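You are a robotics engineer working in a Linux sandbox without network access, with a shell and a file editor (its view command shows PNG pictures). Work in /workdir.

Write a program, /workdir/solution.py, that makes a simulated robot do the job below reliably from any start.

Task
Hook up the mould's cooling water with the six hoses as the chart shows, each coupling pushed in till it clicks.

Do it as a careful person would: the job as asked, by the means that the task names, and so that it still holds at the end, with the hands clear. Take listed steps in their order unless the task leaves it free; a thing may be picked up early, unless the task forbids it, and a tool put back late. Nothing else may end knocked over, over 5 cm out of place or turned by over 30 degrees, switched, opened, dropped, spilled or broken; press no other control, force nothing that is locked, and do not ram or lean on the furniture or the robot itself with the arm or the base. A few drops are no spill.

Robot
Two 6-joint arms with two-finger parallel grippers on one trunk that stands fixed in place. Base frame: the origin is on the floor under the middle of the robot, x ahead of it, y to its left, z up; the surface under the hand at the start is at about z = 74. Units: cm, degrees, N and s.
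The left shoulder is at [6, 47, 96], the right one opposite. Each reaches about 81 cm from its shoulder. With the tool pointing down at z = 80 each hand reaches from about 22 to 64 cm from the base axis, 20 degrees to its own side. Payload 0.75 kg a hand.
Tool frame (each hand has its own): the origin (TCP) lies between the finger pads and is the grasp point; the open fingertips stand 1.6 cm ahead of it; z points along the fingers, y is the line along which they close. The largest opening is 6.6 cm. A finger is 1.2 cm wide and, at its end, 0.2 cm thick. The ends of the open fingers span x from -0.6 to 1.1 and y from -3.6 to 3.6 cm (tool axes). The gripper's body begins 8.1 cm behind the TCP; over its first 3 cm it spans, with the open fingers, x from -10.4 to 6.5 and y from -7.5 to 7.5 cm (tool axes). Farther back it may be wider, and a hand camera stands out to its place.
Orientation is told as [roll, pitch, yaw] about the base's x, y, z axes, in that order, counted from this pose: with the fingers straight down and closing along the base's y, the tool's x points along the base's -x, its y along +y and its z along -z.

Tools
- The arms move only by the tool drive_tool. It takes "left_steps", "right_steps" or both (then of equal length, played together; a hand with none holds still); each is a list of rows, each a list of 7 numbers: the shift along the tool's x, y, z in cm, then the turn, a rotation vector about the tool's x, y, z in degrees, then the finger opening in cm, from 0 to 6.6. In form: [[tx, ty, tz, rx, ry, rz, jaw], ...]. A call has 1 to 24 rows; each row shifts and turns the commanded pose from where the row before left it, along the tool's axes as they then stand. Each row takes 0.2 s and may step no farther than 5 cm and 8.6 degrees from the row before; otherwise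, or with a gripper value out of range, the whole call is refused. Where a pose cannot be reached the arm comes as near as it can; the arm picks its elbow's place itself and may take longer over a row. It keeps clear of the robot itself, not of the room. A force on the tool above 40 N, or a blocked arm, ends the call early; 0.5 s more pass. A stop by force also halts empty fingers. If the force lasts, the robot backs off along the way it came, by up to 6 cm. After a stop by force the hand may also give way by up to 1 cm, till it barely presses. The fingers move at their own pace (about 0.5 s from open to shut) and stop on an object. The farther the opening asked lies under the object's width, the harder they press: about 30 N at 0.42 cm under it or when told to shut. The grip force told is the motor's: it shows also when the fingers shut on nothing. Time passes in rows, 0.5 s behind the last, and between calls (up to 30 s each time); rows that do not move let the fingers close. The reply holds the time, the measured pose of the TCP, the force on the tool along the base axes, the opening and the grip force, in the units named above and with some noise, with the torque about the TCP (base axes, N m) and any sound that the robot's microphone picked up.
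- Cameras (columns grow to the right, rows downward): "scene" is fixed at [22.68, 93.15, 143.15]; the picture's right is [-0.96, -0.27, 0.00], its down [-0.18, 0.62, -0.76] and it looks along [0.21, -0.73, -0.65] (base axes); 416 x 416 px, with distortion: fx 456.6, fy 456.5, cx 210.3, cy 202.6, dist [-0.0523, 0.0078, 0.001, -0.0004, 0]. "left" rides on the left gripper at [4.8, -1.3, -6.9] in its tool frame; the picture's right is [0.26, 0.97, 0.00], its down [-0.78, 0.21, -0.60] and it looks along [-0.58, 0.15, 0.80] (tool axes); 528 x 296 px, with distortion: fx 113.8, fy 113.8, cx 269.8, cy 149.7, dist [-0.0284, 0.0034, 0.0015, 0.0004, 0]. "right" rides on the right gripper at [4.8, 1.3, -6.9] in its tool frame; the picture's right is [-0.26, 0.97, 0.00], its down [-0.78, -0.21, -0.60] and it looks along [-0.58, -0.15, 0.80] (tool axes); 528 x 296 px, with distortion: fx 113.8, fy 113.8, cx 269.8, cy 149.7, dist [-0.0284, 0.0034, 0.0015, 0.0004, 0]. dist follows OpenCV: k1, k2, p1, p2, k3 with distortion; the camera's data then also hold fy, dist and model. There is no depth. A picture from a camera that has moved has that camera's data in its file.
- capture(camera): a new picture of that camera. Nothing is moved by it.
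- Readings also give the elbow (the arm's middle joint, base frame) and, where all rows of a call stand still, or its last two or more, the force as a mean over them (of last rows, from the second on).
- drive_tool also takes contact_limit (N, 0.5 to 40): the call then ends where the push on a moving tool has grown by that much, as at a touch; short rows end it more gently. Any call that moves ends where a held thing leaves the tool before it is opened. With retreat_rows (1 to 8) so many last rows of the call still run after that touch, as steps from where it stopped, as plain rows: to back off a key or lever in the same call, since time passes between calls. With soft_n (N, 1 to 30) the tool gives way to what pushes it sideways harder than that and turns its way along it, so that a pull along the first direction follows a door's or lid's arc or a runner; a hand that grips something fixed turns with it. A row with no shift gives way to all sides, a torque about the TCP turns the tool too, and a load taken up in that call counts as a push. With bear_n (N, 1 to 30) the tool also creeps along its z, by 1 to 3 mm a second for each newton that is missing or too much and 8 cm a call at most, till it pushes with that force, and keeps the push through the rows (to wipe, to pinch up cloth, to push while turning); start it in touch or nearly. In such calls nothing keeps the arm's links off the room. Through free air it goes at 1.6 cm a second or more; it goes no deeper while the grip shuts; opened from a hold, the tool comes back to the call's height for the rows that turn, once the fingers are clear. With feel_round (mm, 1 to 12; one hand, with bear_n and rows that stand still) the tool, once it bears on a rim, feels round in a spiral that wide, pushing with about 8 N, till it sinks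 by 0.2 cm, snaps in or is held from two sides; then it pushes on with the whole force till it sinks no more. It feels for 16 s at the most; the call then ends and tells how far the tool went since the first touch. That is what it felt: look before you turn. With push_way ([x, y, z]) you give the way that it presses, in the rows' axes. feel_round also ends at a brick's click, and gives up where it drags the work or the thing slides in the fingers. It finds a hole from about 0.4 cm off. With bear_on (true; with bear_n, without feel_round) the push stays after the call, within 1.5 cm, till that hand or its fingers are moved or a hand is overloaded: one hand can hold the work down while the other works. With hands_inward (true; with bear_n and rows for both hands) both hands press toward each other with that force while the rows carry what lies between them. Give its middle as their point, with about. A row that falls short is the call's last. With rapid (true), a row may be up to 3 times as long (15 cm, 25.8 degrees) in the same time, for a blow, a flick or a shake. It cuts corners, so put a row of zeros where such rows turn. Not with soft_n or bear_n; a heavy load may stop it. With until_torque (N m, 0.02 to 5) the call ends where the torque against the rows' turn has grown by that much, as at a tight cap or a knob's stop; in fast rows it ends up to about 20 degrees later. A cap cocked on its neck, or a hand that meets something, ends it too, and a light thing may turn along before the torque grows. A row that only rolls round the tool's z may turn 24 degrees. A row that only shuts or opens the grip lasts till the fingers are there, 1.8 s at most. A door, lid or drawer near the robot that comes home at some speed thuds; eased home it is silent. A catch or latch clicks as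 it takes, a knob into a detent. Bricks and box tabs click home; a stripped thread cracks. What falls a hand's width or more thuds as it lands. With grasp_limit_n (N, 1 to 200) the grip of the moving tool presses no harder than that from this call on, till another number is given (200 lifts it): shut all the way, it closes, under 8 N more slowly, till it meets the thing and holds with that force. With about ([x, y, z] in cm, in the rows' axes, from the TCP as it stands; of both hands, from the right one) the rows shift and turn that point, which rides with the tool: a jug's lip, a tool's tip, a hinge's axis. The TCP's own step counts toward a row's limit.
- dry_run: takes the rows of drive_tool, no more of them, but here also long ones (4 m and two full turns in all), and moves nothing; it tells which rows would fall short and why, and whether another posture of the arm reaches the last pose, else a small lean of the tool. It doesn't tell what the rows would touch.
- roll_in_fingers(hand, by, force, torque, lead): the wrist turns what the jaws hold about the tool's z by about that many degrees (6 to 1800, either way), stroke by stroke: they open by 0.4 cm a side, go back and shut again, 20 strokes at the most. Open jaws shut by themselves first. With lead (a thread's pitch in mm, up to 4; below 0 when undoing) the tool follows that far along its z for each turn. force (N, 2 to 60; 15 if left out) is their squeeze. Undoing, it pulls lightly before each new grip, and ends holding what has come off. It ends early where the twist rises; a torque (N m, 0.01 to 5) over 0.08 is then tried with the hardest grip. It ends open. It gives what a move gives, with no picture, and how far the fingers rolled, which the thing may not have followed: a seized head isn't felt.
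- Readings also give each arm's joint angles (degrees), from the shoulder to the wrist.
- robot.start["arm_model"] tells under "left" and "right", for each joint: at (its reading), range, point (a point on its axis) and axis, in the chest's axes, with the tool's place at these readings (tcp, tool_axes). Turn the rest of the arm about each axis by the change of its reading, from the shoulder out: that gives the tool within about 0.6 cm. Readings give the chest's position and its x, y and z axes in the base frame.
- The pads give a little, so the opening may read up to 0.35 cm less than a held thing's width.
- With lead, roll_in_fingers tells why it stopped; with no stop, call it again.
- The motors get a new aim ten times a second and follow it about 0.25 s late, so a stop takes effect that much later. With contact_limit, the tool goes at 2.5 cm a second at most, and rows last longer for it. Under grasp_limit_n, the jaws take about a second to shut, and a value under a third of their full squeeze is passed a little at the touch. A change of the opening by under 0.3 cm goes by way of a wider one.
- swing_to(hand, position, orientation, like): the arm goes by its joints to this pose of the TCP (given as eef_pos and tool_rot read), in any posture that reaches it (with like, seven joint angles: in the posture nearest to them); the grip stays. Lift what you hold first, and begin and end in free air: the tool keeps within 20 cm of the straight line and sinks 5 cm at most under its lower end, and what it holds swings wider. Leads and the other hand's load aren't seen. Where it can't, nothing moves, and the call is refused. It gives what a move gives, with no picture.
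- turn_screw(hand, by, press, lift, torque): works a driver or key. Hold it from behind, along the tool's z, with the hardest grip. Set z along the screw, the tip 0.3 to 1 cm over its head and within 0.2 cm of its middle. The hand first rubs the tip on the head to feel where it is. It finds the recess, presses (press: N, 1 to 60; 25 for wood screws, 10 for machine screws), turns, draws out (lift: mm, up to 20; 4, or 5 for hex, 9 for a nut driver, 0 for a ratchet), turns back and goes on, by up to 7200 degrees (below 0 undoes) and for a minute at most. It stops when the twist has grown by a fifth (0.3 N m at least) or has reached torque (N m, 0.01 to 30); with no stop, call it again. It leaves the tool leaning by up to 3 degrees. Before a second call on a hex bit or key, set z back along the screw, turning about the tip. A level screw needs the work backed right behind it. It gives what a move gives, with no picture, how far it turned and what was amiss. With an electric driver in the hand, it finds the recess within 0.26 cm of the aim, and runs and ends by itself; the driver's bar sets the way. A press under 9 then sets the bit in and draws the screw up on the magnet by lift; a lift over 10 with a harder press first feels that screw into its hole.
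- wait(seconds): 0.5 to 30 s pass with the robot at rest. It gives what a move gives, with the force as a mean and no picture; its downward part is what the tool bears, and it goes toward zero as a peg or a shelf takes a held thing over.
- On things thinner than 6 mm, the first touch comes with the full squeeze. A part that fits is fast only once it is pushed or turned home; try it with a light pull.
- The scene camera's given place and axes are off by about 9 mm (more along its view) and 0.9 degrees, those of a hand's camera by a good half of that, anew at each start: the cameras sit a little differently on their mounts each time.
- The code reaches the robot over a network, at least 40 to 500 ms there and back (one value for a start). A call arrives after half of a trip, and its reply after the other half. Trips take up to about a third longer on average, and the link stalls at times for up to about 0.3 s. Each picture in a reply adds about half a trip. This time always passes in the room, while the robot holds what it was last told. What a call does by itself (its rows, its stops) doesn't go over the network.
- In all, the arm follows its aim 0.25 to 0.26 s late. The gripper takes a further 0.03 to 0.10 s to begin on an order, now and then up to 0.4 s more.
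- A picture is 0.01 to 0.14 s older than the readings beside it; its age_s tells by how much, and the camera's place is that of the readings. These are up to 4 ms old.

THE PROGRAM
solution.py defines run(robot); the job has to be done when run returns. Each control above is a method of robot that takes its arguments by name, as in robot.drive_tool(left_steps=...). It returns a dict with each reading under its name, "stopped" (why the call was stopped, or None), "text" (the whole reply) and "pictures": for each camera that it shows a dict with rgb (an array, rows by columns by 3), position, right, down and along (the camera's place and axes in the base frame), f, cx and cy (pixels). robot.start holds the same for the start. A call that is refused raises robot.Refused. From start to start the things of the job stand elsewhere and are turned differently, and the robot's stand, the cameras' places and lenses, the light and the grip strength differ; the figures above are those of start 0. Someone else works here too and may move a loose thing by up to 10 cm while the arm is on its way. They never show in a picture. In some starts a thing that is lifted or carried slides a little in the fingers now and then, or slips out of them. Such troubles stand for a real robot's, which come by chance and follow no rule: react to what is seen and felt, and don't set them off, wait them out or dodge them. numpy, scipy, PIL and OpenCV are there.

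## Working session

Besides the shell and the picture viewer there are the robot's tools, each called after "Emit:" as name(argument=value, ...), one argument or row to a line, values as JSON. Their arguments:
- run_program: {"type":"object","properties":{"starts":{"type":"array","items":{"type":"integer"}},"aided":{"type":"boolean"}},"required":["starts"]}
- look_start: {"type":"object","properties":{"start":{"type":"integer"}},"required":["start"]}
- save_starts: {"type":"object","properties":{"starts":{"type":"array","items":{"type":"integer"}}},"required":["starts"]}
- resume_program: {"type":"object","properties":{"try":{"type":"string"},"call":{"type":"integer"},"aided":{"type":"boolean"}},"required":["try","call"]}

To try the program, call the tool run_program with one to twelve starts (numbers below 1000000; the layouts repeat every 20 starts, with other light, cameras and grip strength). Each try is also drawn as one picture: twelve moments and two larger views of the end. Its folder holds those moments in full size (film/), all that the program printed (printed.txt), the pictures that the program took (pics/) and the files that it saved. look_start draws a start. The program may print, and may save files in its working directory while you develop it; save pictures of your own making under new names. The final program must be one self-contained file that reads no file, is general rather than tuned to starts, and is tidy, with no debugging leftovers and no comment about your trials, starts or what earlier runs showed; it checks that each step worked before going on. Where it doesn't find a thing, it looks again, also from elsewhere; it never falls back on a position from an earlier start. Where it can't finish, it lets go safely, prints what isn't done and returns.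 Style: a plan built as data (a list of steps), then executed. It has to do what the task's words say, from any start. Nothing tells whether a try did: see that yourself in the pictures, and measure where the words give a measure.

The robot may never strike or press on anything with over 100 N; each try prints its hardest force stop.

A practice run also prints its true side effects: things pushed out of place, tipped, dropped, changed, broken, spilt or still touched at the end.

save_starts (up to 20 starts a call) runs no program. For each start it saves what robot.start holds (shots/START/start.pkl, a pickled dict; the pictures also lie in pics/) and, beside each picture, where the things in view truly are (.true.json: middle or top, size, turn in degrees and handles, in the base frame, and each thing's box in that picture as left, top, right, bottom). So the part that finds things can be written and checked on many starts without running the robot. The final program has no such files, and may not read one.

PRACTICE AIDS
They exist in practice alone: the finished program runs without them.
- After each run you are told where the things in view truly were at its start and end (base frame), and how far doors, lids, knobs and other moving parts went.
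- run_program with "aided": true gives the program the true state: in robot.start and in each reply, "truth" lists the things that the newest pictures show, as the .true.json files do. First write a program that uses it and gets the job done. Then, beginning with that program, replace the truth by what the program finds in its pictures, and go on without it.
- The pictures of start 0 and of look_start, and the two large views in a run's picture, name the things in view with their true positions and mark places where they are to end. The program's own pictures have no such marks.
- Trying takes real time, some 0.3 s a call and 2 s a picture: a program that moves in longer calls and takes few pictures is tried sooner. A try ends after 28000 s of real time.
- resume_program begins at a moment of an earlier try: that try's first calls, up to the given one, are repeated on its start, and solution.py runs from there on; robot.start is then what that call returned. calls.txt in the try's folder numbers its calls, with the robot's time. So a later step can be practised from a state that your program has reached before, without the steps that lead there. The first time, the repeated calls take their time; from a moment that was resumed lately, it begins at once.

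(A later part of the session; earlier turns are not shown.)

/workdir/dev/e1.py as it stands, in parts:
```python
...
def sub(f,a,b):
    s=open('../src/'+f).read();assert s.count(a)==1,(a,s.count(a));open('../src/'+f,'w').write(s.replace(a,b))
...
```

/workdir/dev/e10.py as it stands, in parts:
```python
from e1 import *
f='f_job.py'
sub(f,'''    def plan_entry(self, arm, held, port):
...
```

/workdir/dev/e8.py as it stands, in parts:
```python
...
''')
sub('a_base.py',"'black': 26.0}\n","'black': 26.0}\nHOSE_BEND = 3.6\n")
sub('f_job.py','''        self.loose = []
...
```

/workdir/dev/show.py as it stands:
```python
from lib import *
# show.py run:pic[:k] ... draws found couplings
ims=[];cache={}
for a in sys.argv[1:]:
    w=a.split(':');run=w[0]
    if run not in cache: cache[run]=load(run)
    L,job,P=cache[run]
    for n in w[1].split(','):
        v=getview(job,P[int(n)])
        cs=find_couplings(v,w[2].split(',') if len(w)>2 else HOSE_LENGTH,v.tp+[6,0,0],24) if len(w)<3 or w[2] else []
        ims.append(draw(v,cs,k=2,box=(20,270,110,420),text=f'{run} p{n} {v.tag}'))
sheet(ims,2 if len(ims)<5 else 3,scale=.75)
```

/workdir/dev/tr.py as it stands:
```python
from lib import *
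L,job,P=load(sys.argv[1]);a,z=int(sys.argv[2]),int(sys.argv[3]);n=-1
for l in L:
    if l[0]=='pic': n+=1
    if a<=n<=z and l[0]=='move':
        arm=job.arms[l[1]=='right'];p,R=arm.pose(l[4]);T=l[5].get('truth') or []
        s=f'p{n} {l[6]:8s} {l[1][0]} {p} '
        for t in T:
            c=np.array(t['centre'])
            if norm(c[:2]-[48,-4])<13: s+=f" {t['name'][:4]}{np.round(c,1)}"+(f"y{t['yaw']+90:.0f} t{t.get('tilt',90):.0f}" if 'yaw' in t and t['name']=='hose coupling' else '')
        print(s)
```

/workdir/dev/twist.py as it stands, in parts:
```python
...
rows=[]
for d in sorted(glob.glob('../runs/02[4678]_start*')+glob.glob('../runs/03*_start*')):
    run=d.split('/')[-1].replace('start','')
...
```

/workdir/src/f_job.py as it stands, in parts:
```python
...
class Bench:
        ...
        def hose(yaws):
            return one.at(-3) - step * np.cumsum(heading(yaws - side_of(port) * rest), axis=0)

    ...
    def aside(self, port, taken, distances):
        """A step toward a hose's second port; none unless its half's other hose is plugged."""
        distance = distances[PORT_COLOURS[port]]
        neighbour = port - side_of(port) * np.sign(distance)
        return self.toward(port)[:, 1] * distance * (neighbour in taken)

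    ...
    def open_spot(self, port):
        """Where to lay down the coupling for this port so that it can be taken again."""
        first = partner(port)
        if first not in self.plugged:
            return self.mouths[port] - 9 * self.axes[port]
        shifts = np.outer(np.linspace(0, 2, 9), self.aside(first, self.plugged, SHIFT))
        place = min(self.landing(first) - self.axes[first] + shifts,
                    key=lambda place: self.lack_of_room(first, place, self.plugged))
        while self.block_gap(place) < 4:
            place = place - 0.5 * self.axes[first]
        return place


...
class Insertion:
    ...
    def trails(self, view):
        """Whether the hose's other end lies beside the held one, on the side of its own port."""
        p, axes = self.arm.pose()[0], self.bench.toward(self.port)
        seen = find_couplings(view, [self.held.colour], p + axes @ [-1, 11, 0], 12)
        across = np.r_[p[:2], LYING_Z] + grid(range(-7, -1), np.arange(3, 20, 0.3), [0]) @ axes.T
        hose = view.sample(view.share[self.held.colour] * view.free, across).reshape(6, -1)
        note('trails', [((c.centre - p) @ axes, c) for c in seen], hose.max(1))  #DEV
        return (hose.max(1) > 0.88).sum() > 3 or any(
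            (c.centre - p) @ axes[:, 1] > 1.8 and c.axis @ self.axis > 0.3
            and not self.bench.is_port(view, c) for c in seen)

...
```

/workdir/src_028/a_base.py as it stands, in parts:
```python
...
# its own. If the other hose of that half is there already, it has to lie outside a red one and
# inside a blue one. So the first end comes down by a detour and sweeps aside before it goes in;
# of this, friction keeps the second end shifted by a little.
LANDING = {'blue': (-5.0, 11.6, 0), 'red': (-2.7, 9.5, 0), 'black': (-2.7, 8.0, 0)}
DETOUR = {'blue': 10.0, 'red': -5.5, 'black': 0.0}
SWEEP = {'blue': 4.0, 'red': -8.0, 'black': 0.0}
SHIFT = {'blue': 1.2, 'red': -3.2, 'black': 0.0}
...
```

Emit:
run_program(
  starts=[202,162,142,182,157,137],
  aided=true,
)

```text
start 202: the program ran to its end; ended at 502 s after 245 calls; force stops 0; side effects: none; picture: runs/031_start202/film.png
truly, at the start (base frame, cm): black hose middle [35.3, 23.4, 74.6]; hose coupling middle [44.8, 24.1, 74.9], turned -108.0 degrees; hose coupling middle [42.6, 17.2, 74.9], turned -108.0 degrees; red hose middle [34.9, 3.0, 74.6]; hose coupling middle [41.7, 10.6, 74.9], turned -62.0 degrees; hose coupling middle [45.1, 4.3, 74.9], turned -62.0 degrees; blue hose middle [31.9, -10.7, 74.6]; hose coupling middle [43.3, -5.7, 74.9], turned -83.0 degrees; hose coupling middle [44.2, -12.9, 74.9], turned -83.0 degrees; blue hose middle [42.2, -16.1, 76.4]; hose coupling middle [53.7, -19.8, 74.9], turned -125.0 degrees; hose coupling middle [49.6, -25.7, 74.9], turned -125.0 degrees; red hose middle [30.3, -27.7, 74.6]; hose coupling middle [38.7, -21.7, 74.9], turned -75.0 degrees; hose coupling middle [40.5, -28.7, 74.9], turned -75.0 degrees; black hose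 middle [41.4, -39.0, 74.6]
truly, at the end (base frame, cm): black hose middle [35.2, 23.6, 74.6]; hose coupling middle [44.8, 25.6, 74.9], turned -100.0 degrees; hose coupling middle [42.7, 17.5, 74.9], turned -106.0 degrees; red hose middle [49.0, -4.7, 77.6]; hose coupling middle [60.3, -0.9, 78.2], turned -75.0 degrees; hose coupling middle [56.4, -8.7, 78.2], turned -88.0 degrees; blue hose middle [46.5, -5.3, 76.6]; hose coupling middle [59.1, 2.9, 78.2], turned -71.0 degrees; hose coupling middle [56.4, -12.9, 78.2], turned -90.0 degrees; blue hose middle [34.4, -51.3, 75.0]; hose coupling middle [45.0, -44.3, 75.0], turned -76.0 degrees; hose coupling middle [46.9, -54.1, 75.1], turned -85.0 degrees; red hose middle [30.3, -27.7, 74.6]; hose coupling middle [38.7, -21.7, 74.9], turned -75.0 degrees; hose coupling middle [40.5, -28.7, 74.9], turned -75.0 degrees; black hose middle [41.4, -39.0, 74.6]
Not connected: cavity outer LOOP, cavity inner LOOP, SUPPLY 2, RETURN 2, OUT 2, IN 2, core inner LOOP, core outer LOOP

start 162: the program ran to its end; ended at 429 s after 227 calls; force stops 0; side effects: none; picture: runs/031_start162/film.png
truly, at the start (base frame, cm): black hose middle [35.3, 23.3, 74.6]; hose coupling middle [44.8, 24.1, 74.9], turned -108.0 degrees; hose coupling middle [42.6, 17.2, 74.9], turned -108.0 degrees; red hose middle [34.9, 3.0, 74.6]; hose coupling middle [41.7, 10.6, 74.9], turned -62.0 degrees; hose coupling middle [45.1, 4.3, 74.9], turned -62.0 degrees; blue hose middle [31.9, -10.8, 74.6]; hose coupling middle [43.3, -5.7, 74.9], turned -83.0 degrees; hose coupling middle [44.2, -12.9, 74.9], turned -83.0 degrees; blue hose middle [42.2, -16.1, 76.4]; hose coupling middle [53.7, -19.9, 74.9], turned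 -125.0 degrees; hose coupling middle [49.6, -25.7, 74.9], turned -125.0 degrees; red hose middle [30.3, -27.7, 74.6]; hose coupling middle [38.6, -21.7, 74.9], turned -75.0 degrees; hose coupling middle [40.5, -28.7, 74.9], turned -75.0 degrees; black hose middle [41.4, -39.0, 74.6]
truly, at the end (base frame, cm): black hose middle [35.0, 23.9, 74.6]; hose coupling middle [44.7, 25.5, 74.9], turned -102.0 degrees; hose coupling middle [42.3, 17.4, 74.9], turned -108.0 degrees; red hose middle [49.0, -4.6, 77.3]; hose coupling middle [60.3, -0.9, 78.2], turned -75.0 degrees; hose coupling middle [56.4, -8.8, 78.2], turned -89.0 degrees; blue hose middle [46.4, -5.3, 77.1]; hose coupling middle [59.1, 2.9, 78.2], turned -71.0 degrees; hose coupling middle [56.4, -12.9, 78.2], turned -90.0 degrees; blue hose middle [34.5, -50.0, 75.0]; hose coupling middle [47.1, -47.4, 75.1], turned -97.0 degrees; hose coupling middle [44.8, -57.5, 75.0], turned -107.0 degrees; red hose middle [30.3, -27.7, 74.6]; hose coupling middle [38.6, -21.7, 74.9], turned -75.0 degrees; hose coupling middle [40.5, -28.7, 74.9], turned -75.0 degrees; black hose middle [41.4, -39.0, 74.6]
Not connected: cavity outer LOOP, cavity inner LOOP, SUPPLY 2, RETURN 2, OUT 2, IN 2, core inner LOOP, core outer LOOP

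start 142: the program ran to its end; ended at 436 s after 238 calls; force stops 0; side effects: none; picture: runs/031_start142/film.png
truly, at the start (base frame, cm): black hose middle [35.3, 23.3, 74.6]; hose coupling middle [44.8, 24.1, 74.9], turned -108.0 degrees; hose coupling middle [42.6, 17.2, 74.9], turned -108.0 degrees; red hose middle [34.9, 3.0, 74.6]; hose coupling middle [41.7, 10.6, 74.9], turned -62.0 degrees; hose coupling middle [45.1, 4.3, 74.9], turned -62.0 degrees; blue hose middle [31.9, -10.8, 74.6]; hose coupling middle [43.3, -5.7, 74.9], turned -83.0 degrees; hose coupling middle [44.2, -12.9, 74.9], turned -83.0 degrees; blue hose middle [42.2, -16.1, 76.4]; hose coupling middle [53.7, -19.9, 74.9], turned -125.0 degrees; hose coupling middle [49.6, -25.7, 74.9], turned -125.0 degrees; red hose middle [30.3, -27.7, 74.6]; hose coupling middle [38.6, -21.7, 74.9], turned -75.0 degrees; hose coupling middle [40.5, -28.7, 74.9], turned -75.0 degrees; black hose middle [41.4, -39.0, 74.6]
truly, at the end (base frame, cm): black hose middle [35.3, 23.5, 74.6]; hose coupling middle [44.9, 24.9, 74.9], turned -104.0 degrees; hose coupling middle [42.7, 17.3, 74.9], turned -107.0 degrees; red hose middle [49.0, -4.7, 77.3]; hose coupling middle [56.4, -8.8, 78.2], turned -89.0 degrees; blue hose middle [46.4, -5.3, 76.9]; hose coupling middle [59.1, 2.9, 78.2], turned -71.0 degrees; hose coupling middle [56.4, -12.9, 78.2], turned -90.0 degrees; blue hose middle [33.7, -51.3, 75.0]; hose coupling middle [44.3, -44.2, 75.0], turned -76.0 degrees; hose coupling middle [46.2, -54.3, 75.1], turned -86.0 degrees; red hose middle [30.3, -27.7, 74.6]; hose coupling middle [38.6, -21.7, 74.9], turned -75.0 degrees; hose coupling middle [40.5,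 -28.7, 74.9], turned -75.0 degrees; black hose middle [41.4, -39.0, 74.6]; hose coupling middle [49.9, -34.6, 74.9], turned -84.0 degrees
Not connected: cavity outer LOOP, cavity inner LOOP, SUPPLY 2, RETURN 2, OUT 2, IN 2, core inner LOOP, core outer LOOP

start 182: the program ran to its end; ended at 437 s after 237 calls; force stops 1, the hardest at 40 N; side effects: none; picture: runs/031_start182/film.png
truly, at the start (base frame, cm): black hose middle [35.3, 23.4, 74.6]; hose coupling middle [44.8, 24.1, 74.9], turned -108.0 degrees; hose coupling middle [42.6, 17.2, 74.9], turned -108.0 degrees; red hose middle [34.9, 3.0, 74.6]; hose coupling middle [41.7, 10.6, 74.9], turned -62.0 degrees; hose coupling middle [45.1, 4.3, 74.9], turned -62.0 degrees; blue hose middle [31.9, -10.7, 74.6]; hose coupling middle [43.3, -5.7, 74.9], turned -83.0 degrees; hose coupling middle [44.2, -12.9, 74.9], turned -83.0 degrees; blue hose middle [42.2, -16.1, 76.4]; hose coupling middle [53.7, -19.8, 74.9], turned -125.0 degrees; hose coupling middle [49.6, -25.7, 74.9], turned -125.0 degrees; red hose middle [30.3, -27.7, 74.6]; hose coupling middle [38.7, -21.7, 74.9], turned -75.0 degrees; hose coupling middle [40.5, -28.7, 74.9], turned -75.0 degrees; black hose middle [41.4, -39.0, 74.6]
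truly, at the end (base frame, cm): black hose middle [35.2, 23.4, 74.6]; hose coupling middle [44.8, 24.1, 74.9], turned -107.0 degrees; hose coupling middle [42.5, 17.3, 74.9], turned -107.0 degrees; red hose middle [49.0, -4.3, 77.1]; hose coupling middle [60.3, -0.9, 78.1], turned -77.0 degrees; hose coupling middle [56.4, -8.6, 78.2], turned -92.0 degrees; blue hose middle [43.4, -9.1, 75.6]; hose coupling middle [53.0, 0.4, 74.9], turned -63.0 degrees; hose coupling middle [56.4, -12.9, 78.1], turned -90.0 degrees; blue hose middle [34.3, -49.7, 75.0]; hose coupling middle [46.7, -46.8, 75.1], turned -94.0 degrees; hose coupling middle [45.1, -56.5, 75.0], turned -104.0 degrees; red hose middle [30.2, -27.7, 74.6]; hose coupling middle [38.6, -21.8, 74.9], turned -75.0 degrees; hose coupling middle [40.5, -28.7, 74.9], turned -75.0 degrees; black hose middle [41.4, -39.0, 74.6]
Not connected: cavity outer LOOP, cavity inner LOOP, IN 1, SUPPLY 2, RETURN 2, OUT 2, IN 2, core inner LOOP, core outer LOOP

start 157: the program ran to its end; ended at 501 s after 235 calls; force stops 0; side effects: none; picture: runs/031_start157/film.png
truly, at the start (base frame, cm): black hose middle [31.1, 25.7, 74.6]; hose coupling middle [37.0, 33.3, 74.9], turned -60.0 degrees; hose coupling middle [40.6, 27.0, 74.9], turned -60.0 degrees; red hose middle [30.3, 11.5, 75.1]; hose coupling middle [38.6, 16.7, 75.0], turned -78.0 degrees; hose coupling middle [39.9, 13.4, 74.9], turned -60.0 degrees; blue hose middle [26.3, 6.9, 74.8]; hose coupling middle [38.1, 4.6, 75.0], turned -117.0 degrees; hose coupling middle [36.6, 0.4, 74.9], turned -106.0 degrees; blue hose middle [30.7, -15.5, 74.6]; hose coupling middle [39.2, -6.4, 74.9], turned -60.0 degrees; hose coupling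 middle [42.8, -12.6, 74.9], turned -60.0 degrees; red hose middle [40.6, -26.4, 75.2]; hose coupling middle [49.8, -22.2, 74.9], turned -87.0 degrees; hose coupling middle [50.3, -29.4, 75.0], turned -85.0 degrees; black hose middle [26.1, -29.2, 74.6]
truly, at the end (base frame, cm): black hose middle [31.1, 25.7, 74.6]; hose coupling middle [37.0, 33.3, 74.9], turned -60.0 degrees; hose coupling middle [40.6, 27.0, 74.9], turned -60.0 degrees; red hose middle [42.5, 3.3, 78.1]; hose coupling middle [51.4, 1.2, 78.2], turned 92.0 degrees; hose coupling middle [52.7, 6.8, 78.1], turned 105.0 degrees; blue hose middle [39.9, 2.7, 77.0]; hose coupling middle [51.4, 10.6, 78.2], turned -70.0 degrees; hose coupling middle [51.4, -2.9, 78.2], turned -90.0 degrees; blue hose middle [35.0, -40.2, 74.6]; hose coupling middle [47.5, -36.8, 74.9], turned -92.0 degrees; hose coupling middle [46.1, -46.8, 74.9], turned -103.0 degrees; red hose middle [40.6, -26.4, 75.2]; hose coupling middle [49.8, -22.2, 74.9], turned -87.0 degrees; hose coupling middle [50.3, -29.4, 75.0], turned -85.0 degrees; black hose middle [26.1, -29.2, 74.6]
Not connected: cavity outer LOOP, cavity inner LOOP, SUPPLY 2, RETURN 2, OUT 2, IN 2, core inner LOOP, core outer LOOP

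start 137: the program ran to its end; ended at 335 s after 191 calls; force stops 0; side effects: none; picture: runs/031_start137/film.png
truly, at the start (base frame, cm): black hose middle [31.1, 25.7, 74.6]; hose coupling middle [37.0, 33.3, 74.9], turned -60.0 degrees; hose coupling middle [40.6, 27.0, 74.9], turned -60.0 degrees; red hose middle [30.3, 11.5, 75.1]; hose coupling middle [38.6, 16.7, 75.0], turned -78.0 degrees; hose coupling middle [39.9, 13.4, 74.9], turned -60.0 degrees; blue hose middle [26.3, 6.9, 74.8]; hose coupling middle [38.1, 4.6, 75.0], turned -117.0 degrees; hose coupling middle [36.6, 0.4, 74.9], turned -106.0 degrees; blue hose middle [30.7, -15.5, 74.6]; hose coupling middle [39.2, -6.4, 74.9], turned -60.0 degrees; hose coupling middle [42.8, -12.6, 74.9], turned -60.0 degrees; red hose middle [40.6, -26.4, 75.2]; hose coupling middle [49.8, -22.2, 74.9], turned -87.0 degrees; hose coupling middle [50.3, -29.4, 75.0], turned -85.0 degrees; black hose middle [26.1, -29.2, 74.6]
truly, at the end (base frame, cm): black hose middle [31.3, 26.0, 74.6]; hose coupling middle [37.2, 33.5, 74.9], turned -61.0 degrees; hose coupling middle [40.8, 27.2, 74.9], turned -61.0 degrees; red hose middle [42.5, 3.4, 78.1]; hose coupling middle [51.4, 1.2, 78.2], turned 92.0 degrees; hose coupling middle [52.7, 6.8, 78.1], turned 105.0 degrees; blue hose middle [39.8, 2.7, 77.0]; hose coupling middle [51.4, 10.6, 78.2], turned -71.0 degrees; hose coupling middle [51.4, -2.9, 78.1], turned -91.0 degrees; blue hose middle [34.9, -39.8, 74.6]; hose coupling middle [47.3, -36.6, 74.9], turned -93.0 degrees; hose coupling middle [46.0, -46.3, 74.9], turned -103.0 degrees; red hose middle [40.6, -26.4, 75.2]; black hose middle [26.1, -29.2, 74.6]; hose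 coupling middle [35.0, -25.7, 74.9], turned -91.0 degrees; hose coupling middle [34.9, -32.9, 74.9], turned -91.0 degrees
Not connected: cavity outer LOOP, cavity inner LOOP, SUPPLY 2, RETURN 2, OUT 2, IN 2, core inner LOOP, core outer LOOP
```

```bash
cd /workdir/dev && python3 sum.py 031_202 031_162 031_142 031_182 031_157 031_137 | grep -v -E '>(3|4) .*!$' | cut -c1-170; sed -i "s#glob.glob('../runs/02\[4678\]_start\*')+glob.glob('../runs/03\*_start\*')#glob.glob('../runs/'+sys.argv[1]+'_start*')#" twist.py; python3 twist.py 031 | grep blue
```

```text
## 031_202
91 c38 p17 L2 >P l k2.1 p25 r-20
274 c129 p35 L1 >P r k0.7 p15
316 c147 p40 L2 >T l k0.3 p15
344 c160 p43 L1 >5 r k8.3 p15 r20 k8.7 p20 r20 down[0.04, 0.11, 0.45] t14 h9 h8 SWEEP [-0.01  4.    4.5 ] P14@0.9 Xc185<stopped in row 1 (right hand): hel> P19@3.0 RG1.12
422 c203 p50 L1 >2 l k8.0 p15 r-28 s0.10 k13.5 p-5 r-36 s0.10 k7.7 p20 r-28 down[-0.09, -0.22, 0.67] w0.01 FAIL
456 c219 p55 L1 >2 l k3.5 p20 r-28 h20 E2.07 h21 P23@1.4! L 0
## 031_162
69 c30 p13 L1 >P l k2.0 p25 r-20
207 c107 p28 L1 >P r k0.0 p15
267 c136 p37 L3 >T l k0.0 p15
299 c151 p40 L1 >5 r k0.8 p20 r12 t ASTRAY FAIL
336 c168 p44 L1 >5 r k0.4 p20 r6 t14 h21 h21 SWEEP [-0.01  4.    4.5 ] P23@1.2!
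389 c200 p50 L2 >2 l k3.8 p20 r-28 w1.59 h21 h20 P23@1.5! L 0
## 031_142
64 c30 p13 L1 >P l k2.0 p25 r-20
204 c109 p29 L1 >P r k0.0 p15
254 c134 p37 L1 >P l k0.3 p10 down[0.39, -0.3, 0.4]
286 c151 p41 L2 >T l k3.0 p15 s-2.65 w1.11
314 c165 p44 L1 >5 r k0.1 p15 down[-0.01, 0.23, 0.43] t ASTRAY FAIL
350 c182 p48 L1 >5 r k0.1 p15 down[-0.18, -0.04, 0.57] t13 h17 h16 SWEEP [-0.05  4.    4.5 ] P23@1.4!
393 c212 p53 L1 >2 l k3.2 p20 r-28 h20 E2.07 h21 P23@1.4! L 0
## 031_182
61 c28 p12 L1 >P l NO-hover(p13)
89 c40 p17 L1 >P l k2.3 p20 r-20
226 c119 p32 L1 >P r k0.0 p15
265 c138 p37 L2 >T l k0.4 p15
289 c151 p40 L1 >5 r k0.3 p15 r6 down[-0.13, 0.02, 0.39] t13 h17 h16 SWEEP [-0.04  4.    4.5 ] P23@1.3!
337 c182 p45 L1 >2 l k8.5 p15 r-36 down[-0.09, -0.54, 0.75] w0.71 Xc191<stopped in row 6 (left hand): held> FAIL
366 c197 p49 L2 >2 r k8.6 p20 s-7.00 NO-near(p51) down[0.03, 0.15, 0.32] w0.79 FAIL
391 c210 p52 L1 >2 r k10.4 p20 s-5.50 k11.9 p20 r12 s-5.50 NO-near(p55) down[0.24, 0.2, 1.04] w0.79 FAIL
414 c225 p56 L1 >2 r k13.3 p15 s-7.00 NO-near(p58) down[0.44, 0.04, 0.89] Xc232<stopped in row 2 (right hand): for> w0.78 FAIL L 0
## 031_157
78 c27 p11 L1 >P l k0.0 p15
122 c47 p17 L2 >T l k2.4 p15 down[-0.26, -0.28, 0.51]
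151 c60 p20 L1 >T l k0.0 p15
288 c131 p35 L1 >P r k0.0 p15
331 c149 p40 L2 >5 l k0.7 p20 t ASTRAY FAIL
371 c165 p44 L1 >5 l k0.7 p25 t h26 h26 SWEEP [-0.03  4.    4.5 ] P23@1.5!
428 c195 p49 L1 >2 l k0.3 p15 r-6 h18 h18 P14@0.0 h19 h19 P23@1.6! L 0
## 031_137
67 c25 p10 L1 >P l k0.0 p15
195 c103 p28 L1 >P r k0.0 p15
231 c121 p33 L2 >5 l k0.9 p20 t h21 h21 SWEEP [-0.02  4.    4.5 ] P23@1.4!
280 c151 p38 L1 >2 l k2.3 p20 r-6 down[-0.15, -0.23, 0.37] h18 h12 P25@2.3 RG1.12 P23@1.6! L 0
['blue', True, True] -23:11.7(031_137,5) -20:11.9(031_157,5) 8:13.3(031_202,5) 10:13.7(031_162,5) 10:12.2(031_182,5) 12:14.0(031_142,5)
```

```bash
cd /workdir/dev && python3 show.py 031_162:43:blue 031_142:47:blue 031_157:43:blue 031_182:45,46,47:blue; python3 tr.py 031_182 42 50 | sed 's/red \[[^]]*\] hose\[60[^]]*\][^ ]* [^ ]* hose\[56.. -8[^]]*\][^ ]* [^ ]*//' | cut -c1-200 | awk 'NR>3 && (NR<14 || NR%2==0)'
```

```text
p42 move     r [49.89 -8.87 81.64]   blue[37.3 -5.5 76.8] hose[46.7  4.2 74.9]y29 t89 hose[50.1 -8.8 80.4]y1 t89
p42 move     r [ 50.23 -12.14  80.06]   blue[37.5 -8.6 75.9] hose[47.2  0.7 74.9]y26 t90 hose[ 50.4 -12.1  78.9]y1 t90
p43 move     r [ 52.15 -11.6   80.08]   blue[39.4 -8.2 75.8] hose[48.9  0.9 74.9]y25 t90 hose[ 52.4 -11.5  78.9]y0 t93
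p44 move     r [53.33 -8.97 83.61]   blue[41.1 -5.6 78.2] hose[51.6  2.  75.1]y20 t83 hose[53.6 -8.9 82.4]y0 t93
p44 move     r [ 52.8  -12.83  79.52]   blue[40.5 -9.  75.5] hose[51.1 -1.3 74.9]y18 t90 hose[ 53.  -12.8  78.4]y0 t93
p44 move     r [ 53.06 -12.84  79.34]   blue[40.6 -9.1 75.5] hose[51.1 -1.3 74.9]y18 t90 hose[ 53.3 -12.8  78.2]y0 t93
p44 move     r [ 53.69 -12.95  79.3 ]   blue[41.1 -9.4 75.5] hose[51.3 -1.3 74.9]y20 t90 hose[ 53.9 -12.9  78.1]y0 t93
p44 move     r [ 54.12 -12.89  79.34]   blue[41.4 -9.5 75.5] hose[51.5 -1.3 74.9]y20 t90 hose[ 54.3 -12.8  78.2]y0 t93
p44 move     r [ 54.24 -12.93  79.41]   blue[41.6 -9.6 75.5] hose[51.6 -1.2 74.9]y21 t90 hose[ 54.4 -12.9  78.2]y0 t93
p44 move     r [ 54.6  -12.97  79.41]   blue[41.9 -9.7 75.5] hose[51.8 -1.2 74.9]y21 t90 hose[ 54.8 -12.9  78.2]y1 t93
p44 move     r [ 55.11 -12.92  79.3 ]   blue[42.3 -9.7 75.5] hose[52.1 -1.1 74.9]y22 t90 hose[ 55.3 -12.9  78.1]y1 t92
p44 press    r [ 55.52 -13.    79.52]   blue[42.8 -9.7 75.8] hose[52.6 -0.9 74.9]y24 t90 hose[ 55.7 -12.9  78.3]y1 t89
p44 press    r [ 56.11 -12.96  79.57]   blue[43.2 -9.9 75.9] hose[52.7 -0.9 74.9]y25 t90 hose[ 56.3 -12.9  78.3]y1 t88
p44 grip     r [ 56.24 -12.98  79.52]   blue[43.5 -9.5 75.8] hose[53.3 -0.7 74.9]y23 t90 hose[ 56.4 -12.9  78.3]y0 t89
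p44 move     r [ 55.05 -13.7   86.58]   blue[43.5 -9.5 75.6] hose[53.4 -0.8 74.9]y23 t90 hose[ 56.4 -12.9  78.2]y0 t91
p45 move     r [ 27.95 -47.03 105.43]   blue[43.5 -9.5 75.6] hose[53.4 -0.8 74.9]y23 t90 hose[ 56.4 -12.9  78.2]y0 t91
p46 move     l [51.07 -0.69 79.6 ]   blue[43.5 -9.5 75.6] hose[53.4 -0.8 74.9]y23 t90 hose[ 56.4 -12.9  78.2]y0 t91
p47 move     l [52.13 -1.07 77.07]   blue[43.6 -9.6 75.5] hose[53.7 -1.3 75. ]y23 t93 hose[ 56.4 -12.9  78.2]y0 t91
p47 move     l [51.62 -0.18 77.53]   blue[43.6 -9.5 75.6] hose[53.8 -1.2 74.9]y21 t90 hose[ 56.4 -12.9  78.1]y0 t91
p47 move     l [50.47  1.48 88.12]   blue[43.6 -9.5 75.6] hose[53.8 -1.2 74.9]y21 t90 hose[ 56.4 -12.9  78.1]y0 t91
p48 move     l [36.28  5.74 98.05]   blue[43.6 -9.5 75.6] hose[53.8 -1.2 74.9]y21 t90 hose[ 56.4 -12.9  78.1]y0 t91
p49 move     r [51.27 -2.37 82.19]   blue[43.6 -9.5 75.6] hose[53.8 -1.2 74.9]y21 t90 hose[ 56.4 -12.9  78.1]y0 t91
```

View /workdir/v/all.png

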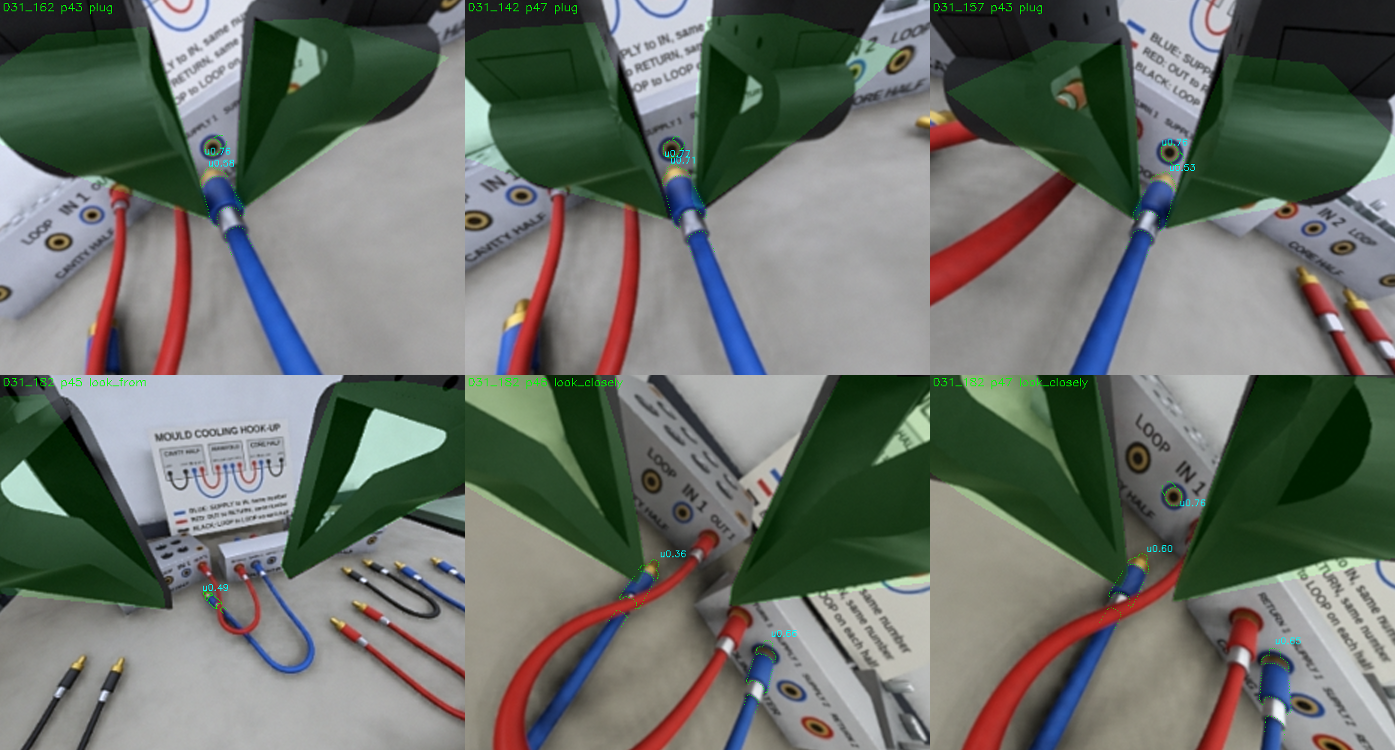

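```bash
cd /workdir/runs && grep -B1 ASTRAY 02[4678]_*/notes.txt 03*/notes.txt | grep trails | cut -c1-260; echo; grep trails 031_start1[35]7/notes.txt | cut -c1-250
```

```text
027_start137/notes.txt-259 c131 p35 trails [] [1.   0.87 0.89 0.08 0.   0.92]
027_start137/notes.txt-293 c147 p39 trails [] [0. 0. 0. 0. 0. 1.]
028_start142/notes.txt-286 c150 p37 trails [] [0.   0.   0.09 0.65 0.   0.87]
028_start142/notes.txt-318 c166 p41 trails [] [0.   0.   0.   0.   0.94 0.95]
031_start142/notes.txt-338 c176 p47 trails [] [0.   0.   0.   0.74 0.95 0.97]
031_start157/notes.txt-355 c159 p43 trails [] [0.   1.   1.   0.33 0.47 0.85]
031_start162/notes.txt-323 c162 p43 trails [] [0.   0.   0.09 0.   1.   0.92]

031_start137/notes.txt:122 c52 p18 trails [(array([ 0.05,  8.19, -3.85]), d(44.44 9.31 74.94 y8 r-3 f0.80))] [1.   1.   1.   1.   1.   0.17]
031_start137/notes.txt:252 c131 p36 trails [] [1.   1.   1.   0.91 0.36 1.  ]
031_start157/notes.txt:198 c81 p26 trails [(array([ 0.23,  7.64, -4.97]), d(44.66 8.46 74.88 y7 r-3 f0.87))] [1. 1. 1. 1. 1. 0.]
031_start157/notes.txt:355 c159 p43 trails [] [0.   1.   1.   0.33 0.47 0.85]
031_start157/notes.txt:394 c175 p47 trails [] [0.   1.   1.   0.95 0.56 1.  ]
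```

```bash
cd /workdir/dev && cat > e11.py <<'E'
from e1 import *
f='f_job.py'
sub(f,"return (hose.max(1) > 0.88).sum() > 3 or any(","return (hose.max(1) > 0.85).sum() > (0 if self.lean else 3) or any(")
sub(f,'''        """Whether the hose's other end lies beside the held one, on the side of its own port."""
''','''        """Whether the hose's other end lies beside the held one, on the side of its own port.
        Where it lies beyond the half's other hose, little of it shows."""
''')
sub(f,"np.linspace(0, 2, 9), self.aside(first","np.linspace(0, 3, 13), self.aside(first")
sub('a_base.py',"SWEEP = {'blue': 4.0,","SWEEP = {'blue': 0.0,")
sub('a_base.py','''So the first end comes down by a detour and sweeps aside before it goes in;
# of this, friction keeps the second end shifted by a little.''','''So the first end comes down by a detour, and a red one also sweeps aside
# before it goes in; of this, friction keeps the second end shifted by a little.''')
E
python3 e11.py && cd .. && python3 build.py STEPS=6 TRIES=4
```

```text
1905 lines
```

Emit:
run_program(
  starts=[202,162,182,222,157,177],
  aided=true,
)

```text
start 202: the program ran to its end; ended at 431 s after 204 calls; force stops 0; side effects: none; picture: runs/032_start202/film.png
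truly, at the start (base frame, cm): black hose middle [35.3, 23.4, 74.6]; hose coupling middle [44.8, 24.1, 74.9], turned -108.0 degrees; hose coupling middle [42.6, 17.2, 74.9], turned -108.0 degrees; red hose middle [34.9, 3.0, 74.6]; hose coupling middle [41.7, 10.6, 74.9], turned -62.0 degrees; hose coupling middle [45.1, 4.3, 74.9], turned -62.0 degrees; blue hose middle [31.9, -10.7, 74.6]; hose coupling middle [43.3, -5.7, 74.9], turned -83.0 degrees; hose coupling middle [44.2, -12.9, 74.9], turned -83.0 degrees; blue hose middle [42.2, -16.1, 76.4]; hose coupling middle [53.7, -19.8, 74.9], turned -125.0 degrees; hose coupling middle [49.6, -25.7, 74.9], turned -125.0 degrees; red hose middle [30.3, -27.7, 74.6]; hose coupling middle [38.7, -21.7, 74.9], turned -75.0 degrees; hose coupling middle [40.5, -28.7, 74.9], turned -75.0 degrees; black hose middle [41.4, -39.0, 74.6]
truly, at the end (base frame, cm): black hose middle [35.1, 23.7, 74.6]; hose coupling middle [44.8, 25.3, 74.9], turned -102.0 degrees; hose coupling middle [42.5, 17.5, 74.9], turned -107.0 degrees; red hose middle [49.0, -4.6, 77.3]; hose coupling middle [60.3, -0.9, 78.2], turned -75.0 degrees; hose coupling middle [56.4, -8.7, 78.2], turned -88.0 degrees; blue hose middle [46.3, -5.0, 76.8]; hose coupling middle [59.1, 3.0, 78.2], turned -72.0 degrees; hose coupling middle [56.4, -12.8, 78.1], turned -91.0 degrees; blue hose middle [34.1, -51.4, 75.0]; hose coupling middle [44.7, -44.3, 75.0], turned -75.0 degrees; hose coupling middle [46.7, -54.2, 75.1], turned -84.0 degrees; red hose middle [30.3, -27.7, 74.6]; hose coupling middle [38.7, -21.7, 74.9], turned -75.0 degrees; hose coupling middle [40.5, -28.7, 74.9], turned -75.0 degrees; black hose middle [41.4, -39.0, 74.6]
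Not connected: cavity outer LOOP, cavity inner LOOP, SUPPLY 2, RETURN 2, OUT 2, IN 2, core inner LOOP, core outer LOOP

start 162: the program ran to its end; ended at 388 s after 211 calls; force stops 0; side effects: none; picture: runs/032_start162/film.png
truly, at the start (base frame, cm): black hose middle [35.3, 23.3, 74.6]; hose coupling middle [44.8, 24.1, 74.9], turned -108.0 degrees; hose coupling middle [42.6, 17.2, 74.9], turned -108.0 degrees; red hose middle [34.9, 3.0, 74.6]; hose coupling middle [41.7, 10.6, 74.9], turned -62.0 degrees; hose coupling middle [45.1, 4.3, 74.9], turned -62.0 degrees; blue hose middle [31.9, -10.8, 74.6]; hose coupling middle [43.3, -5.7, 74.9], turned -83.0 degrees; hose coupling middle [44.2, -12.9, 74.9], turned -83.0 degrees; blue hose middle [42.2, -16.1, 76.4]; hose coupling middle [53.7, -19.9, 74.9], turned -125.0 degrees; hose coupling middle [49.6, -25.7, 74.9], turned -125.0 degrees; red hose middle [30.3, -27.7, 74.6]; hose coupling middle [38.6, -21.7, 74.9], turned -75.0 degrees; hose coupling middle [40.5, -28.7, 74.9], turned -75.0 degrees; black hose middle [41.4, -39.0, 74.6]
truly, at the end (base frame, cm): black hose middle [34.8, 24.0, 74.6]; hose coupling middle [44.5, 25.2, 74.9], turned -105.0 degrees; hose coupling middle [42.1, 17.6, 74.9], turned -109.0 degrees; red hose middle [49.0, -4.7, 77.2]; hose coupling middle [60.3, -0.9, 78.1], turned -75.0 degrees; hose coupling middle [56.4, -8.8, 78.2], turned -88.0 degrees; blue hose middle [46.3, -5.0, 76.5]; hose coupling middle [59.0, 3.0, 78.1], turned -73.0 degrees; hose coupling middle [56.3, -12.8, 78.1], turned -92.0 degrees; blue hose middle [34.5, -50.2, 75.0]; hose coupling middle [47.1, -47.4, 75.1], turned -96.0 degrees; hose coupling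 middle [44.9, -57.6, 75.0], turned -106.0 degrees; red hose middle [30.3, -27.7, 74.6]; hose coupling middle [38.6, -21.7, 74.9], turned -75.0 degrees; hose coupling middle [40.5, -28.7, 74.9], turned -75.0 degrees; black hose middle [41.4, -39.0, 74.6]
Not connected: cavity outer LOOP, cavity inner LOOP, SUPPLY 2, RETURN 2, OUT 2, IN 2, core inner LOOP, core outer LOOP

start 182: the program ran to its end; ended at 546 s after 303 calls; force stops 0; side effects: none; picture: runs/032_start182/film.png
truly, at the start (base frame, cm): black hose middle [35.3, 23.4, 74.6]; hose coupling middle [44.8, 24.1, 74.9], turned -108.0 degrees; hose coupling middle [42.6, 17.2, 74.9], turned -108.0 degrees; red hose middle [34.9, 3.0, 74.6]; hose coupling middle [41.7, 10.6, 74.9], turned -62.0 degrees; hose coupling middle [45.1, 4.3, 74.9], turned -62.0 degrees; blue hose middle [31.9, -10.7, 74.6]; hose coupling middle [43.3, -5.7, 74.9], turned -83.0 degrees; hose coupling middle [44.2, -12.9, 74.9], turned -83.0 degrees; blue hose middle [42.2, -16.1, 76.4]; hose coupling middle [53.7, -19.8, 74.9], turned -125.0 degrees; hose coupling middle [49.6, -25.7, 74.9], turned -125.0 degrees; red hose middle [30.3, -27.7, 74.6]; hose coupling middle [38.7, -21.7, 74.9], turned -75.0 degrees; hose coupling middle [40.5, -28.7, 74.9], turned -75.0 degrees; black hose middle [41.4, -39.0, 74.6]
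truly, at the end (base frame, cm): black hose middle [35.4, 23.9, 74.6]; hose coupling middle [44.7, 25.5, 74.9], turned -102.0 degrees; hose coupling middle [43.5, 18.9, 74.9], turned -99.0 degrees; red hose middle [48.9, -4.3, 77.2]; hose coupling middle [60.2, -0.9, 78.1], turned -77.0 degrees; hose coupling middle [56.4, -8.6, 78.2], turned -91.0 degrees; blue hose middle [43.4, -9.0, 75.5]; hose coupling middle [53.0, 0.5, 74.9], turned -63.0 degrees; hose coupling middle [56.4, -12.9, 78.1], turned -90.0 degrees; blue hose middle [34.0, -49.6, 75.0]; hose coupling middle [46.7, -47.3, 75.1], turned -98.0 degrees; hose coupling middle [44.1, -57.5, 75.0], turned -109.0 degrees; red hose middle [30.3, -27.7, 74.6]; hose coupling middle [38.6, -21.7, 74.9], turned -75.0 degrees; hose coupling middle [40.5, -28.7, 74.9], turned -75.0 degrees; black hose middle [41.4, -39.0, 74.6]
Not connected: cavity outer LOOP, cavity inner LOOP, IN 1, SUPPLY 2, RETURN 2, OUT 2, IN 2, core inner LOOP, core outer LOOP

start 222: the program ran to its end; ended at 482 s after 247 calls; force stops 0; side effects: none; picture: runs/032_start222/film.png
truly, at the start (base frame, cm): black hose middle [35.3, 23.3, 74.6]; hose coupling middle [44.8, 24.1, 74.9], turned -108.0 degrees; hose coupling middle [42.6, 17.2, 74.9], turned -108.0 degrees; red hose middle [34.9, 3.0, 74.6]; hose coupling middle [41.7, 10.6, 74.9], turned -62.0 degrees; hose coupling middle [45.1, 4.3, 74.9], turned -62.0 degrees; blue hose middle [31.9, -10.8, 74.6]; hose coupling middle [43.3, -5.7, 74.9], turned -83.0 degrees; hose coupling middle [44.2, -12.9, 74.9], turned -83.0 degrees; blue hose middle [42.2, -16.1, 76.4]; hose coupling middle [53.7, -19.9, 74.9], turned -125.0 degrees; hose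 coupling middle [49.6, -25.7, 74.9], turned -125.0 degrees; red hose middle [30.3, -27.7, 74.6]; hose coupling middle [38.6, -21.7, 74.9], turned -75.0 degrees; hose coupling middle [40.5, -28.7, 74.9], turned -75.0 degrees; black hose middle [41.4, -39.0, 74.6]
truly, at the end (base frame, cm): black hose middle [34.6, 24.3, 74.6]; hose coupling middle [44.3, 25.1, 74.9], turned -107.0 degrees; hose coupling middle [41.7, 17.8, 74.9], turned -110.0 degrees; red hose middle [49.1, -3.9, 77.3]; hose coupling middle [60.3, -0.9, 78.1], turned -76.0 degrees; hose coupling middle [56.4, -8.6, 78.2], turned -92.0 degrees; blue hose middle [46.4, -5.5, 76.6]; hose coupling middle [59.1, 2.9, 78.2], turned -72.0 degrees; hose coupling middle [56.4, -12.9, 78.1], turned -91.0 degrees; blue hose middle [34.8, -51.5, 75.0]; hose coupling middle [45.4, -44.7, 75.0], turned -76.0 degrees; hose coupling middle [47.3, -54.0, 75.1], turned -84.0 degrees; red hose middle [30.3, -27.7, 74.6]; hose coupling middle [38.6, -21.7, 74.9], turned -75.0 degrees; hose coupling middle [40.5, -28.7, 74.9], turned -75.0 degrees; black hose middle [41.4, -39.0, 74.6]
Not connected: cavity outer LOOP, cavity inner LOOP, SUPPLY 2, RETURN 2, OUT 2, IN 2, core inner LOOP, core outer LOOP

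start 157: the program ran to its end; ended at 446 s after 212 calls; force stops 0; side effects: none; picture: runs/032_start157/film.png
truly, at the start (base frame, cm): black hose middle [31.1, 25.7, 74.6]; hose coupling middle [37.0, 33.3, 74.9], turned -60.0 degrees; hose coupling middle [40.6, 27.0, 74.9], turned -60.0 degrees; red hose middle [30.3, 11.5, 75.1]; hose coupling middle [38.6, 16.7, 75.0], turned -78.0 degrees; hose coupling middle [39.9, 13.4, 74.9], turned -60.0 degrees; blue hose middle [26.3, 6.9, 74.8]; hose coupling middle [38.1, 4.6, 75.0], turned -117.0 degrees; hose coupling middle [36.6, 0.4, 74.9], turned -106.0 degrees; blue hose middle [30.7, -15.5, 74.6]; hose coupling middle [39.2, -6.4, 74.9], turned -60.0 degrees; hose coupling middle [42.8, -12.6, 74.9], turned -60.0 degrees; red hose middle [40.6, -26.4, 75.2]; hose coupling middle [49.8, -22.2, 74.9], turned -87.0 degrees; hose coupling middle [50.3, -29.4, 75.0], turned -85.0 degrees; black hose middle [26.1, -29.2, 74.6]
truly, at the end (base frame, cm): black hose middle [31.1, 25.7, 74.6]; hose coupling middle [37.0, 33.4, 74.9], turned -60.0 degrees; hose coupling middle [40.6, 27.0, 74.9], turned -60.0 degrees; red hose middle [42.5, 3.3, 78.0]; hose coupling middle [51.4, 1.2, 78.2], turned 93.0 degrees; hose coupling middle [52.8, 6.8, 78.1], turned 105.0 degrees; blue hose middle [39.9, 2.6, 76.8]; hose coupling middle [51.4, 10.6, 78.1], turned -71.0 degrees; hose coupling middle [51.3, -2.9, 78.2], turned -91.0 degrees; blue hose middle [34.8, -40.2, 74.6]; hose coupling middle [47.3, -37.0, 74.9], turned -93.0 degrees; hose coupling middle [45.9, -46.8, 74.9], turned -103.0 degrees; red hose middle [40.6, -26.4, 75.2]; hose coupling middle [49.8, -22.2, 74.9],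 turned -87.0 degrees; hose coupling middle [50.3, -29.4, 75.0], turned -85.0 degrees; black hose middle [26.1, -29.2, 74.6]
Not connected: cavity outer LOOP, cavity inner LOOP, SUPPLY 2, RETURN 2, OUT 2, IN 2, core inner LOOP, core outer LOOP

start 177: the program ran to its end; ended at 406 s after 231 calls; force stops 0; side effects: none; picture: runs/032_start177/film.png
truly, at the start (base frame, cm): black hose middle [31.1, 25.7, 74.6]; hose coupling middle [37.0, 33.3, 74.9], turned -60.0 degrees; hose coupling middle [40.6, 27.0, 74.9], turned -60.0 degrees; red hose middle [30.3, 11.5, 75.1]; hose coupling middle [38.6, 16.7, 75.0], turned -78.0 degrees; hose coupling middle [39.9, 13.4, 74.9], turned -59.0 degrees; blue hose middle [26.3, 6.9, 74.8]; hose coupling middle [38.1, 4.6, 75.0], turned -117.0 degrees; hose coupling middle [36.6, 0.4, 74.9], turned -106.0 degrees; blue hose middle [30.7, -15.5, 74.6]; hose coupling middle [39.2, -6.4, 74.9], turned -60.0 degrees; hose coupling middle [42.8, -12.6, 74.9], turned -60.0 degrees; red hose middle [40.6, -26.4, 75.2]; hose coupling middle [49.8, -22.2, 74.9], turned -86.0 degrees; hose coupling middle [50.3, -29.3, 75.0], turned -85.0 degrees; black hose middle [26.1, -29.2, 74.6]
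truly, at the end (base frame, cm): black hose middle [31.1, 25.9, 74.6]; hose coupling middle [37.0, 33.3, 74.9], turned -61.0 degrees; hose coupling middle [40.7, 27.1, 74.9], turned -61.0 degrees; red hose middle [42.5, 3.4, 77.9]; hose coupling middle [51.4, 1.2, 78.2], turned 93.0 degrees; hose coupling middle [52.7, 6.8, 78.1], turned 105.0 degrees; blue hose middle [39.8, 2.7, 77.0]; hose coupling middle [51.4, 10.7, 78.2], turned -71.0 degrees; hose coupling middle [51.4, -2.9, 78.2], turned -91.0 degrees; blue hose middle [35.0, -42.0, 74.6]; hose coupling middle [47.5, -39.0, 74.9], turned -94.0 degrees; hose coupling middle [46.1, -48.6, 74.9], turned -103.0 degrees; red hose middle [40.6, -26.4, 75.2]; hose coupling middle [49.8, -22.2, 74.9], turned -86.0 degrees; hose coupling middle [50.3, -29.3, 75.0], turned -85.0 degrees; black hose middle [26.1, -29.2, 74.6]
Not connected: cavity outer LOOP, cavity inner LOOP, SUPPLY 2, RETURN 2, OUT 2, IN 2, core inner LOOP, core outer LOOP
```

```bash
cd /workdir/dev && python3 sum.py 032_202 032_162 032_182 032_222 032_157 032_177 | grep -v -E '>(3|4) .*!$' | cut -c1-170; python3 twist.py 032 | grep blue
```

```text
## 032_202
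75 c30 p13 L1 >P l k2.1 p25 r-20
117 c47 p17 L1 >P r k0.0 p15
288 c132 p36 L3 >T l k0.0 p15
321 c146 p39 L1 >5 r k0.3 p15 r6 t h18 h17 P23@1.4!
379 c177 p44 L1 >2 l k4.5 p20 r-28 h14 E2.48 h14 P23@1.5! L 0
## 032_162
67 c30 p13 L1 >P l k2.0 p25 r-20
204 c106 p28 L1 >P r k0.5 p15
247 c126 p33 L2 >T l k0.0 p15
274 c140 p36 L1 >5 r k1.0 p25 r12 t h24 h25 P25@1.2!
322 c170 p41 L1 >2 l k3.9 p20 r-28 h15 E2.08 h15 P23@1.3 Xc194<stopped in row 1 (left hand): held> P25@3.5 RG1.06 Xc202<stopped in row 1 (left hand): held> P23@1.7! L 0
## 032_182
65 c30 p13 L1 >P l k2.1 p25 r-20
216 c118 p31 L1 >P r k1.5 p15 down[0.04, 0.32, 0.43]
261 c142 p39 L2 >T l k0.0 p15
284 c155 p42 L1 >5 r k1.3 p25 r12 down[-0.04, 0.14, 0.42] t h26 h26 P23@1.3!
330 c184 p47 L1 >2 l k6.4 p15 r-28 s0.10 h12 E3.98 h12 P14@0.8 Xc207<stopped in row 1 (left hand): held> P19@1.9 RG0.02 RG0.02 RG0.0 RG0.0 FAIL
428 c248 p59 L4 >2 l NO-hover(p60) k8.4 p25 r-28 NO-near(p61) w0.78 FAIL
483 c277 p69 L8 >2 r NO-hover(p70) FAIL
518 c291 p74 L4 >2 r k8.4 p25 s-5.50 NO-near(p76) down[-0.1, 0.27, 0.56] w0.73 FAIL L 0
## 032_222
71 c30 p13 L1 >P l k2.0 p25 r-20
241 c124 p30 L1 >P r k0.0 p15
284 c142 p35 L2 >T l k0.0 p15
310 c155 p38 L1 >5 r k1.7 p25 r12 t13 h25 h25 P23@1.4!
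364 c186 p43 L1 >2 l k3.8 p20 r-28 h9 E2.78 Xc198<stopped in row 6 (left hand): held> FAIL
397 c202 p47 L1 >2 r k7.7 p30 s-4.00 down[-0.11, 0.38, 0.22] Xc210<['heard: thud']> w0.79 FAIL
430 c217 p51 L1 >2 l k4.1 p20 r-28 s-1.20 h14 E2.91 h14 P26@1.7! L 0
## 032_157
74 c25 p10 L1 >P l k0.0 p15
130 c53 p20 L2 >T l k0.5 p15
159 c66 p23 L1 >T l k0.1 p15
299 c138 p38 L1 >P r k0.0 p15
341 c156 p43 L2 >5 l k0.7 p20 t h18 E2.22 h18 P23@1.4!
398 c186 p48 L1 >2 l k0.0 p15 h18 h18 P23@1.4! L 0
## 032_177
69 c27 p11 L1 >P l k0.0 p15
118 c55 p21 L2 >T l k1.0 p15
146 c69 p24 L1 >T l k1.0 p15
264 c144 p40 L1 >P r k0.0 p15
302 c163 p45 L2 >5 l k1.0 p25 r6 t h24 E2.39 h24 P14@-0.1 h24 E2.50 h24 P19@1.5!
367 c204 p52 L1 >2 l k1.0 p15 r-6 down[-0.09, -0.08, 0.32] h15 h14 P23@1.4! L 0
['blue', True, False] -26:11.9(032_177,5) -23:12.7(032_157,5) 8:14.0(032_222,5) 8:13.6(032_182,5) 10:13.8(032_202,5) 12:13.9(032_162,5)
```

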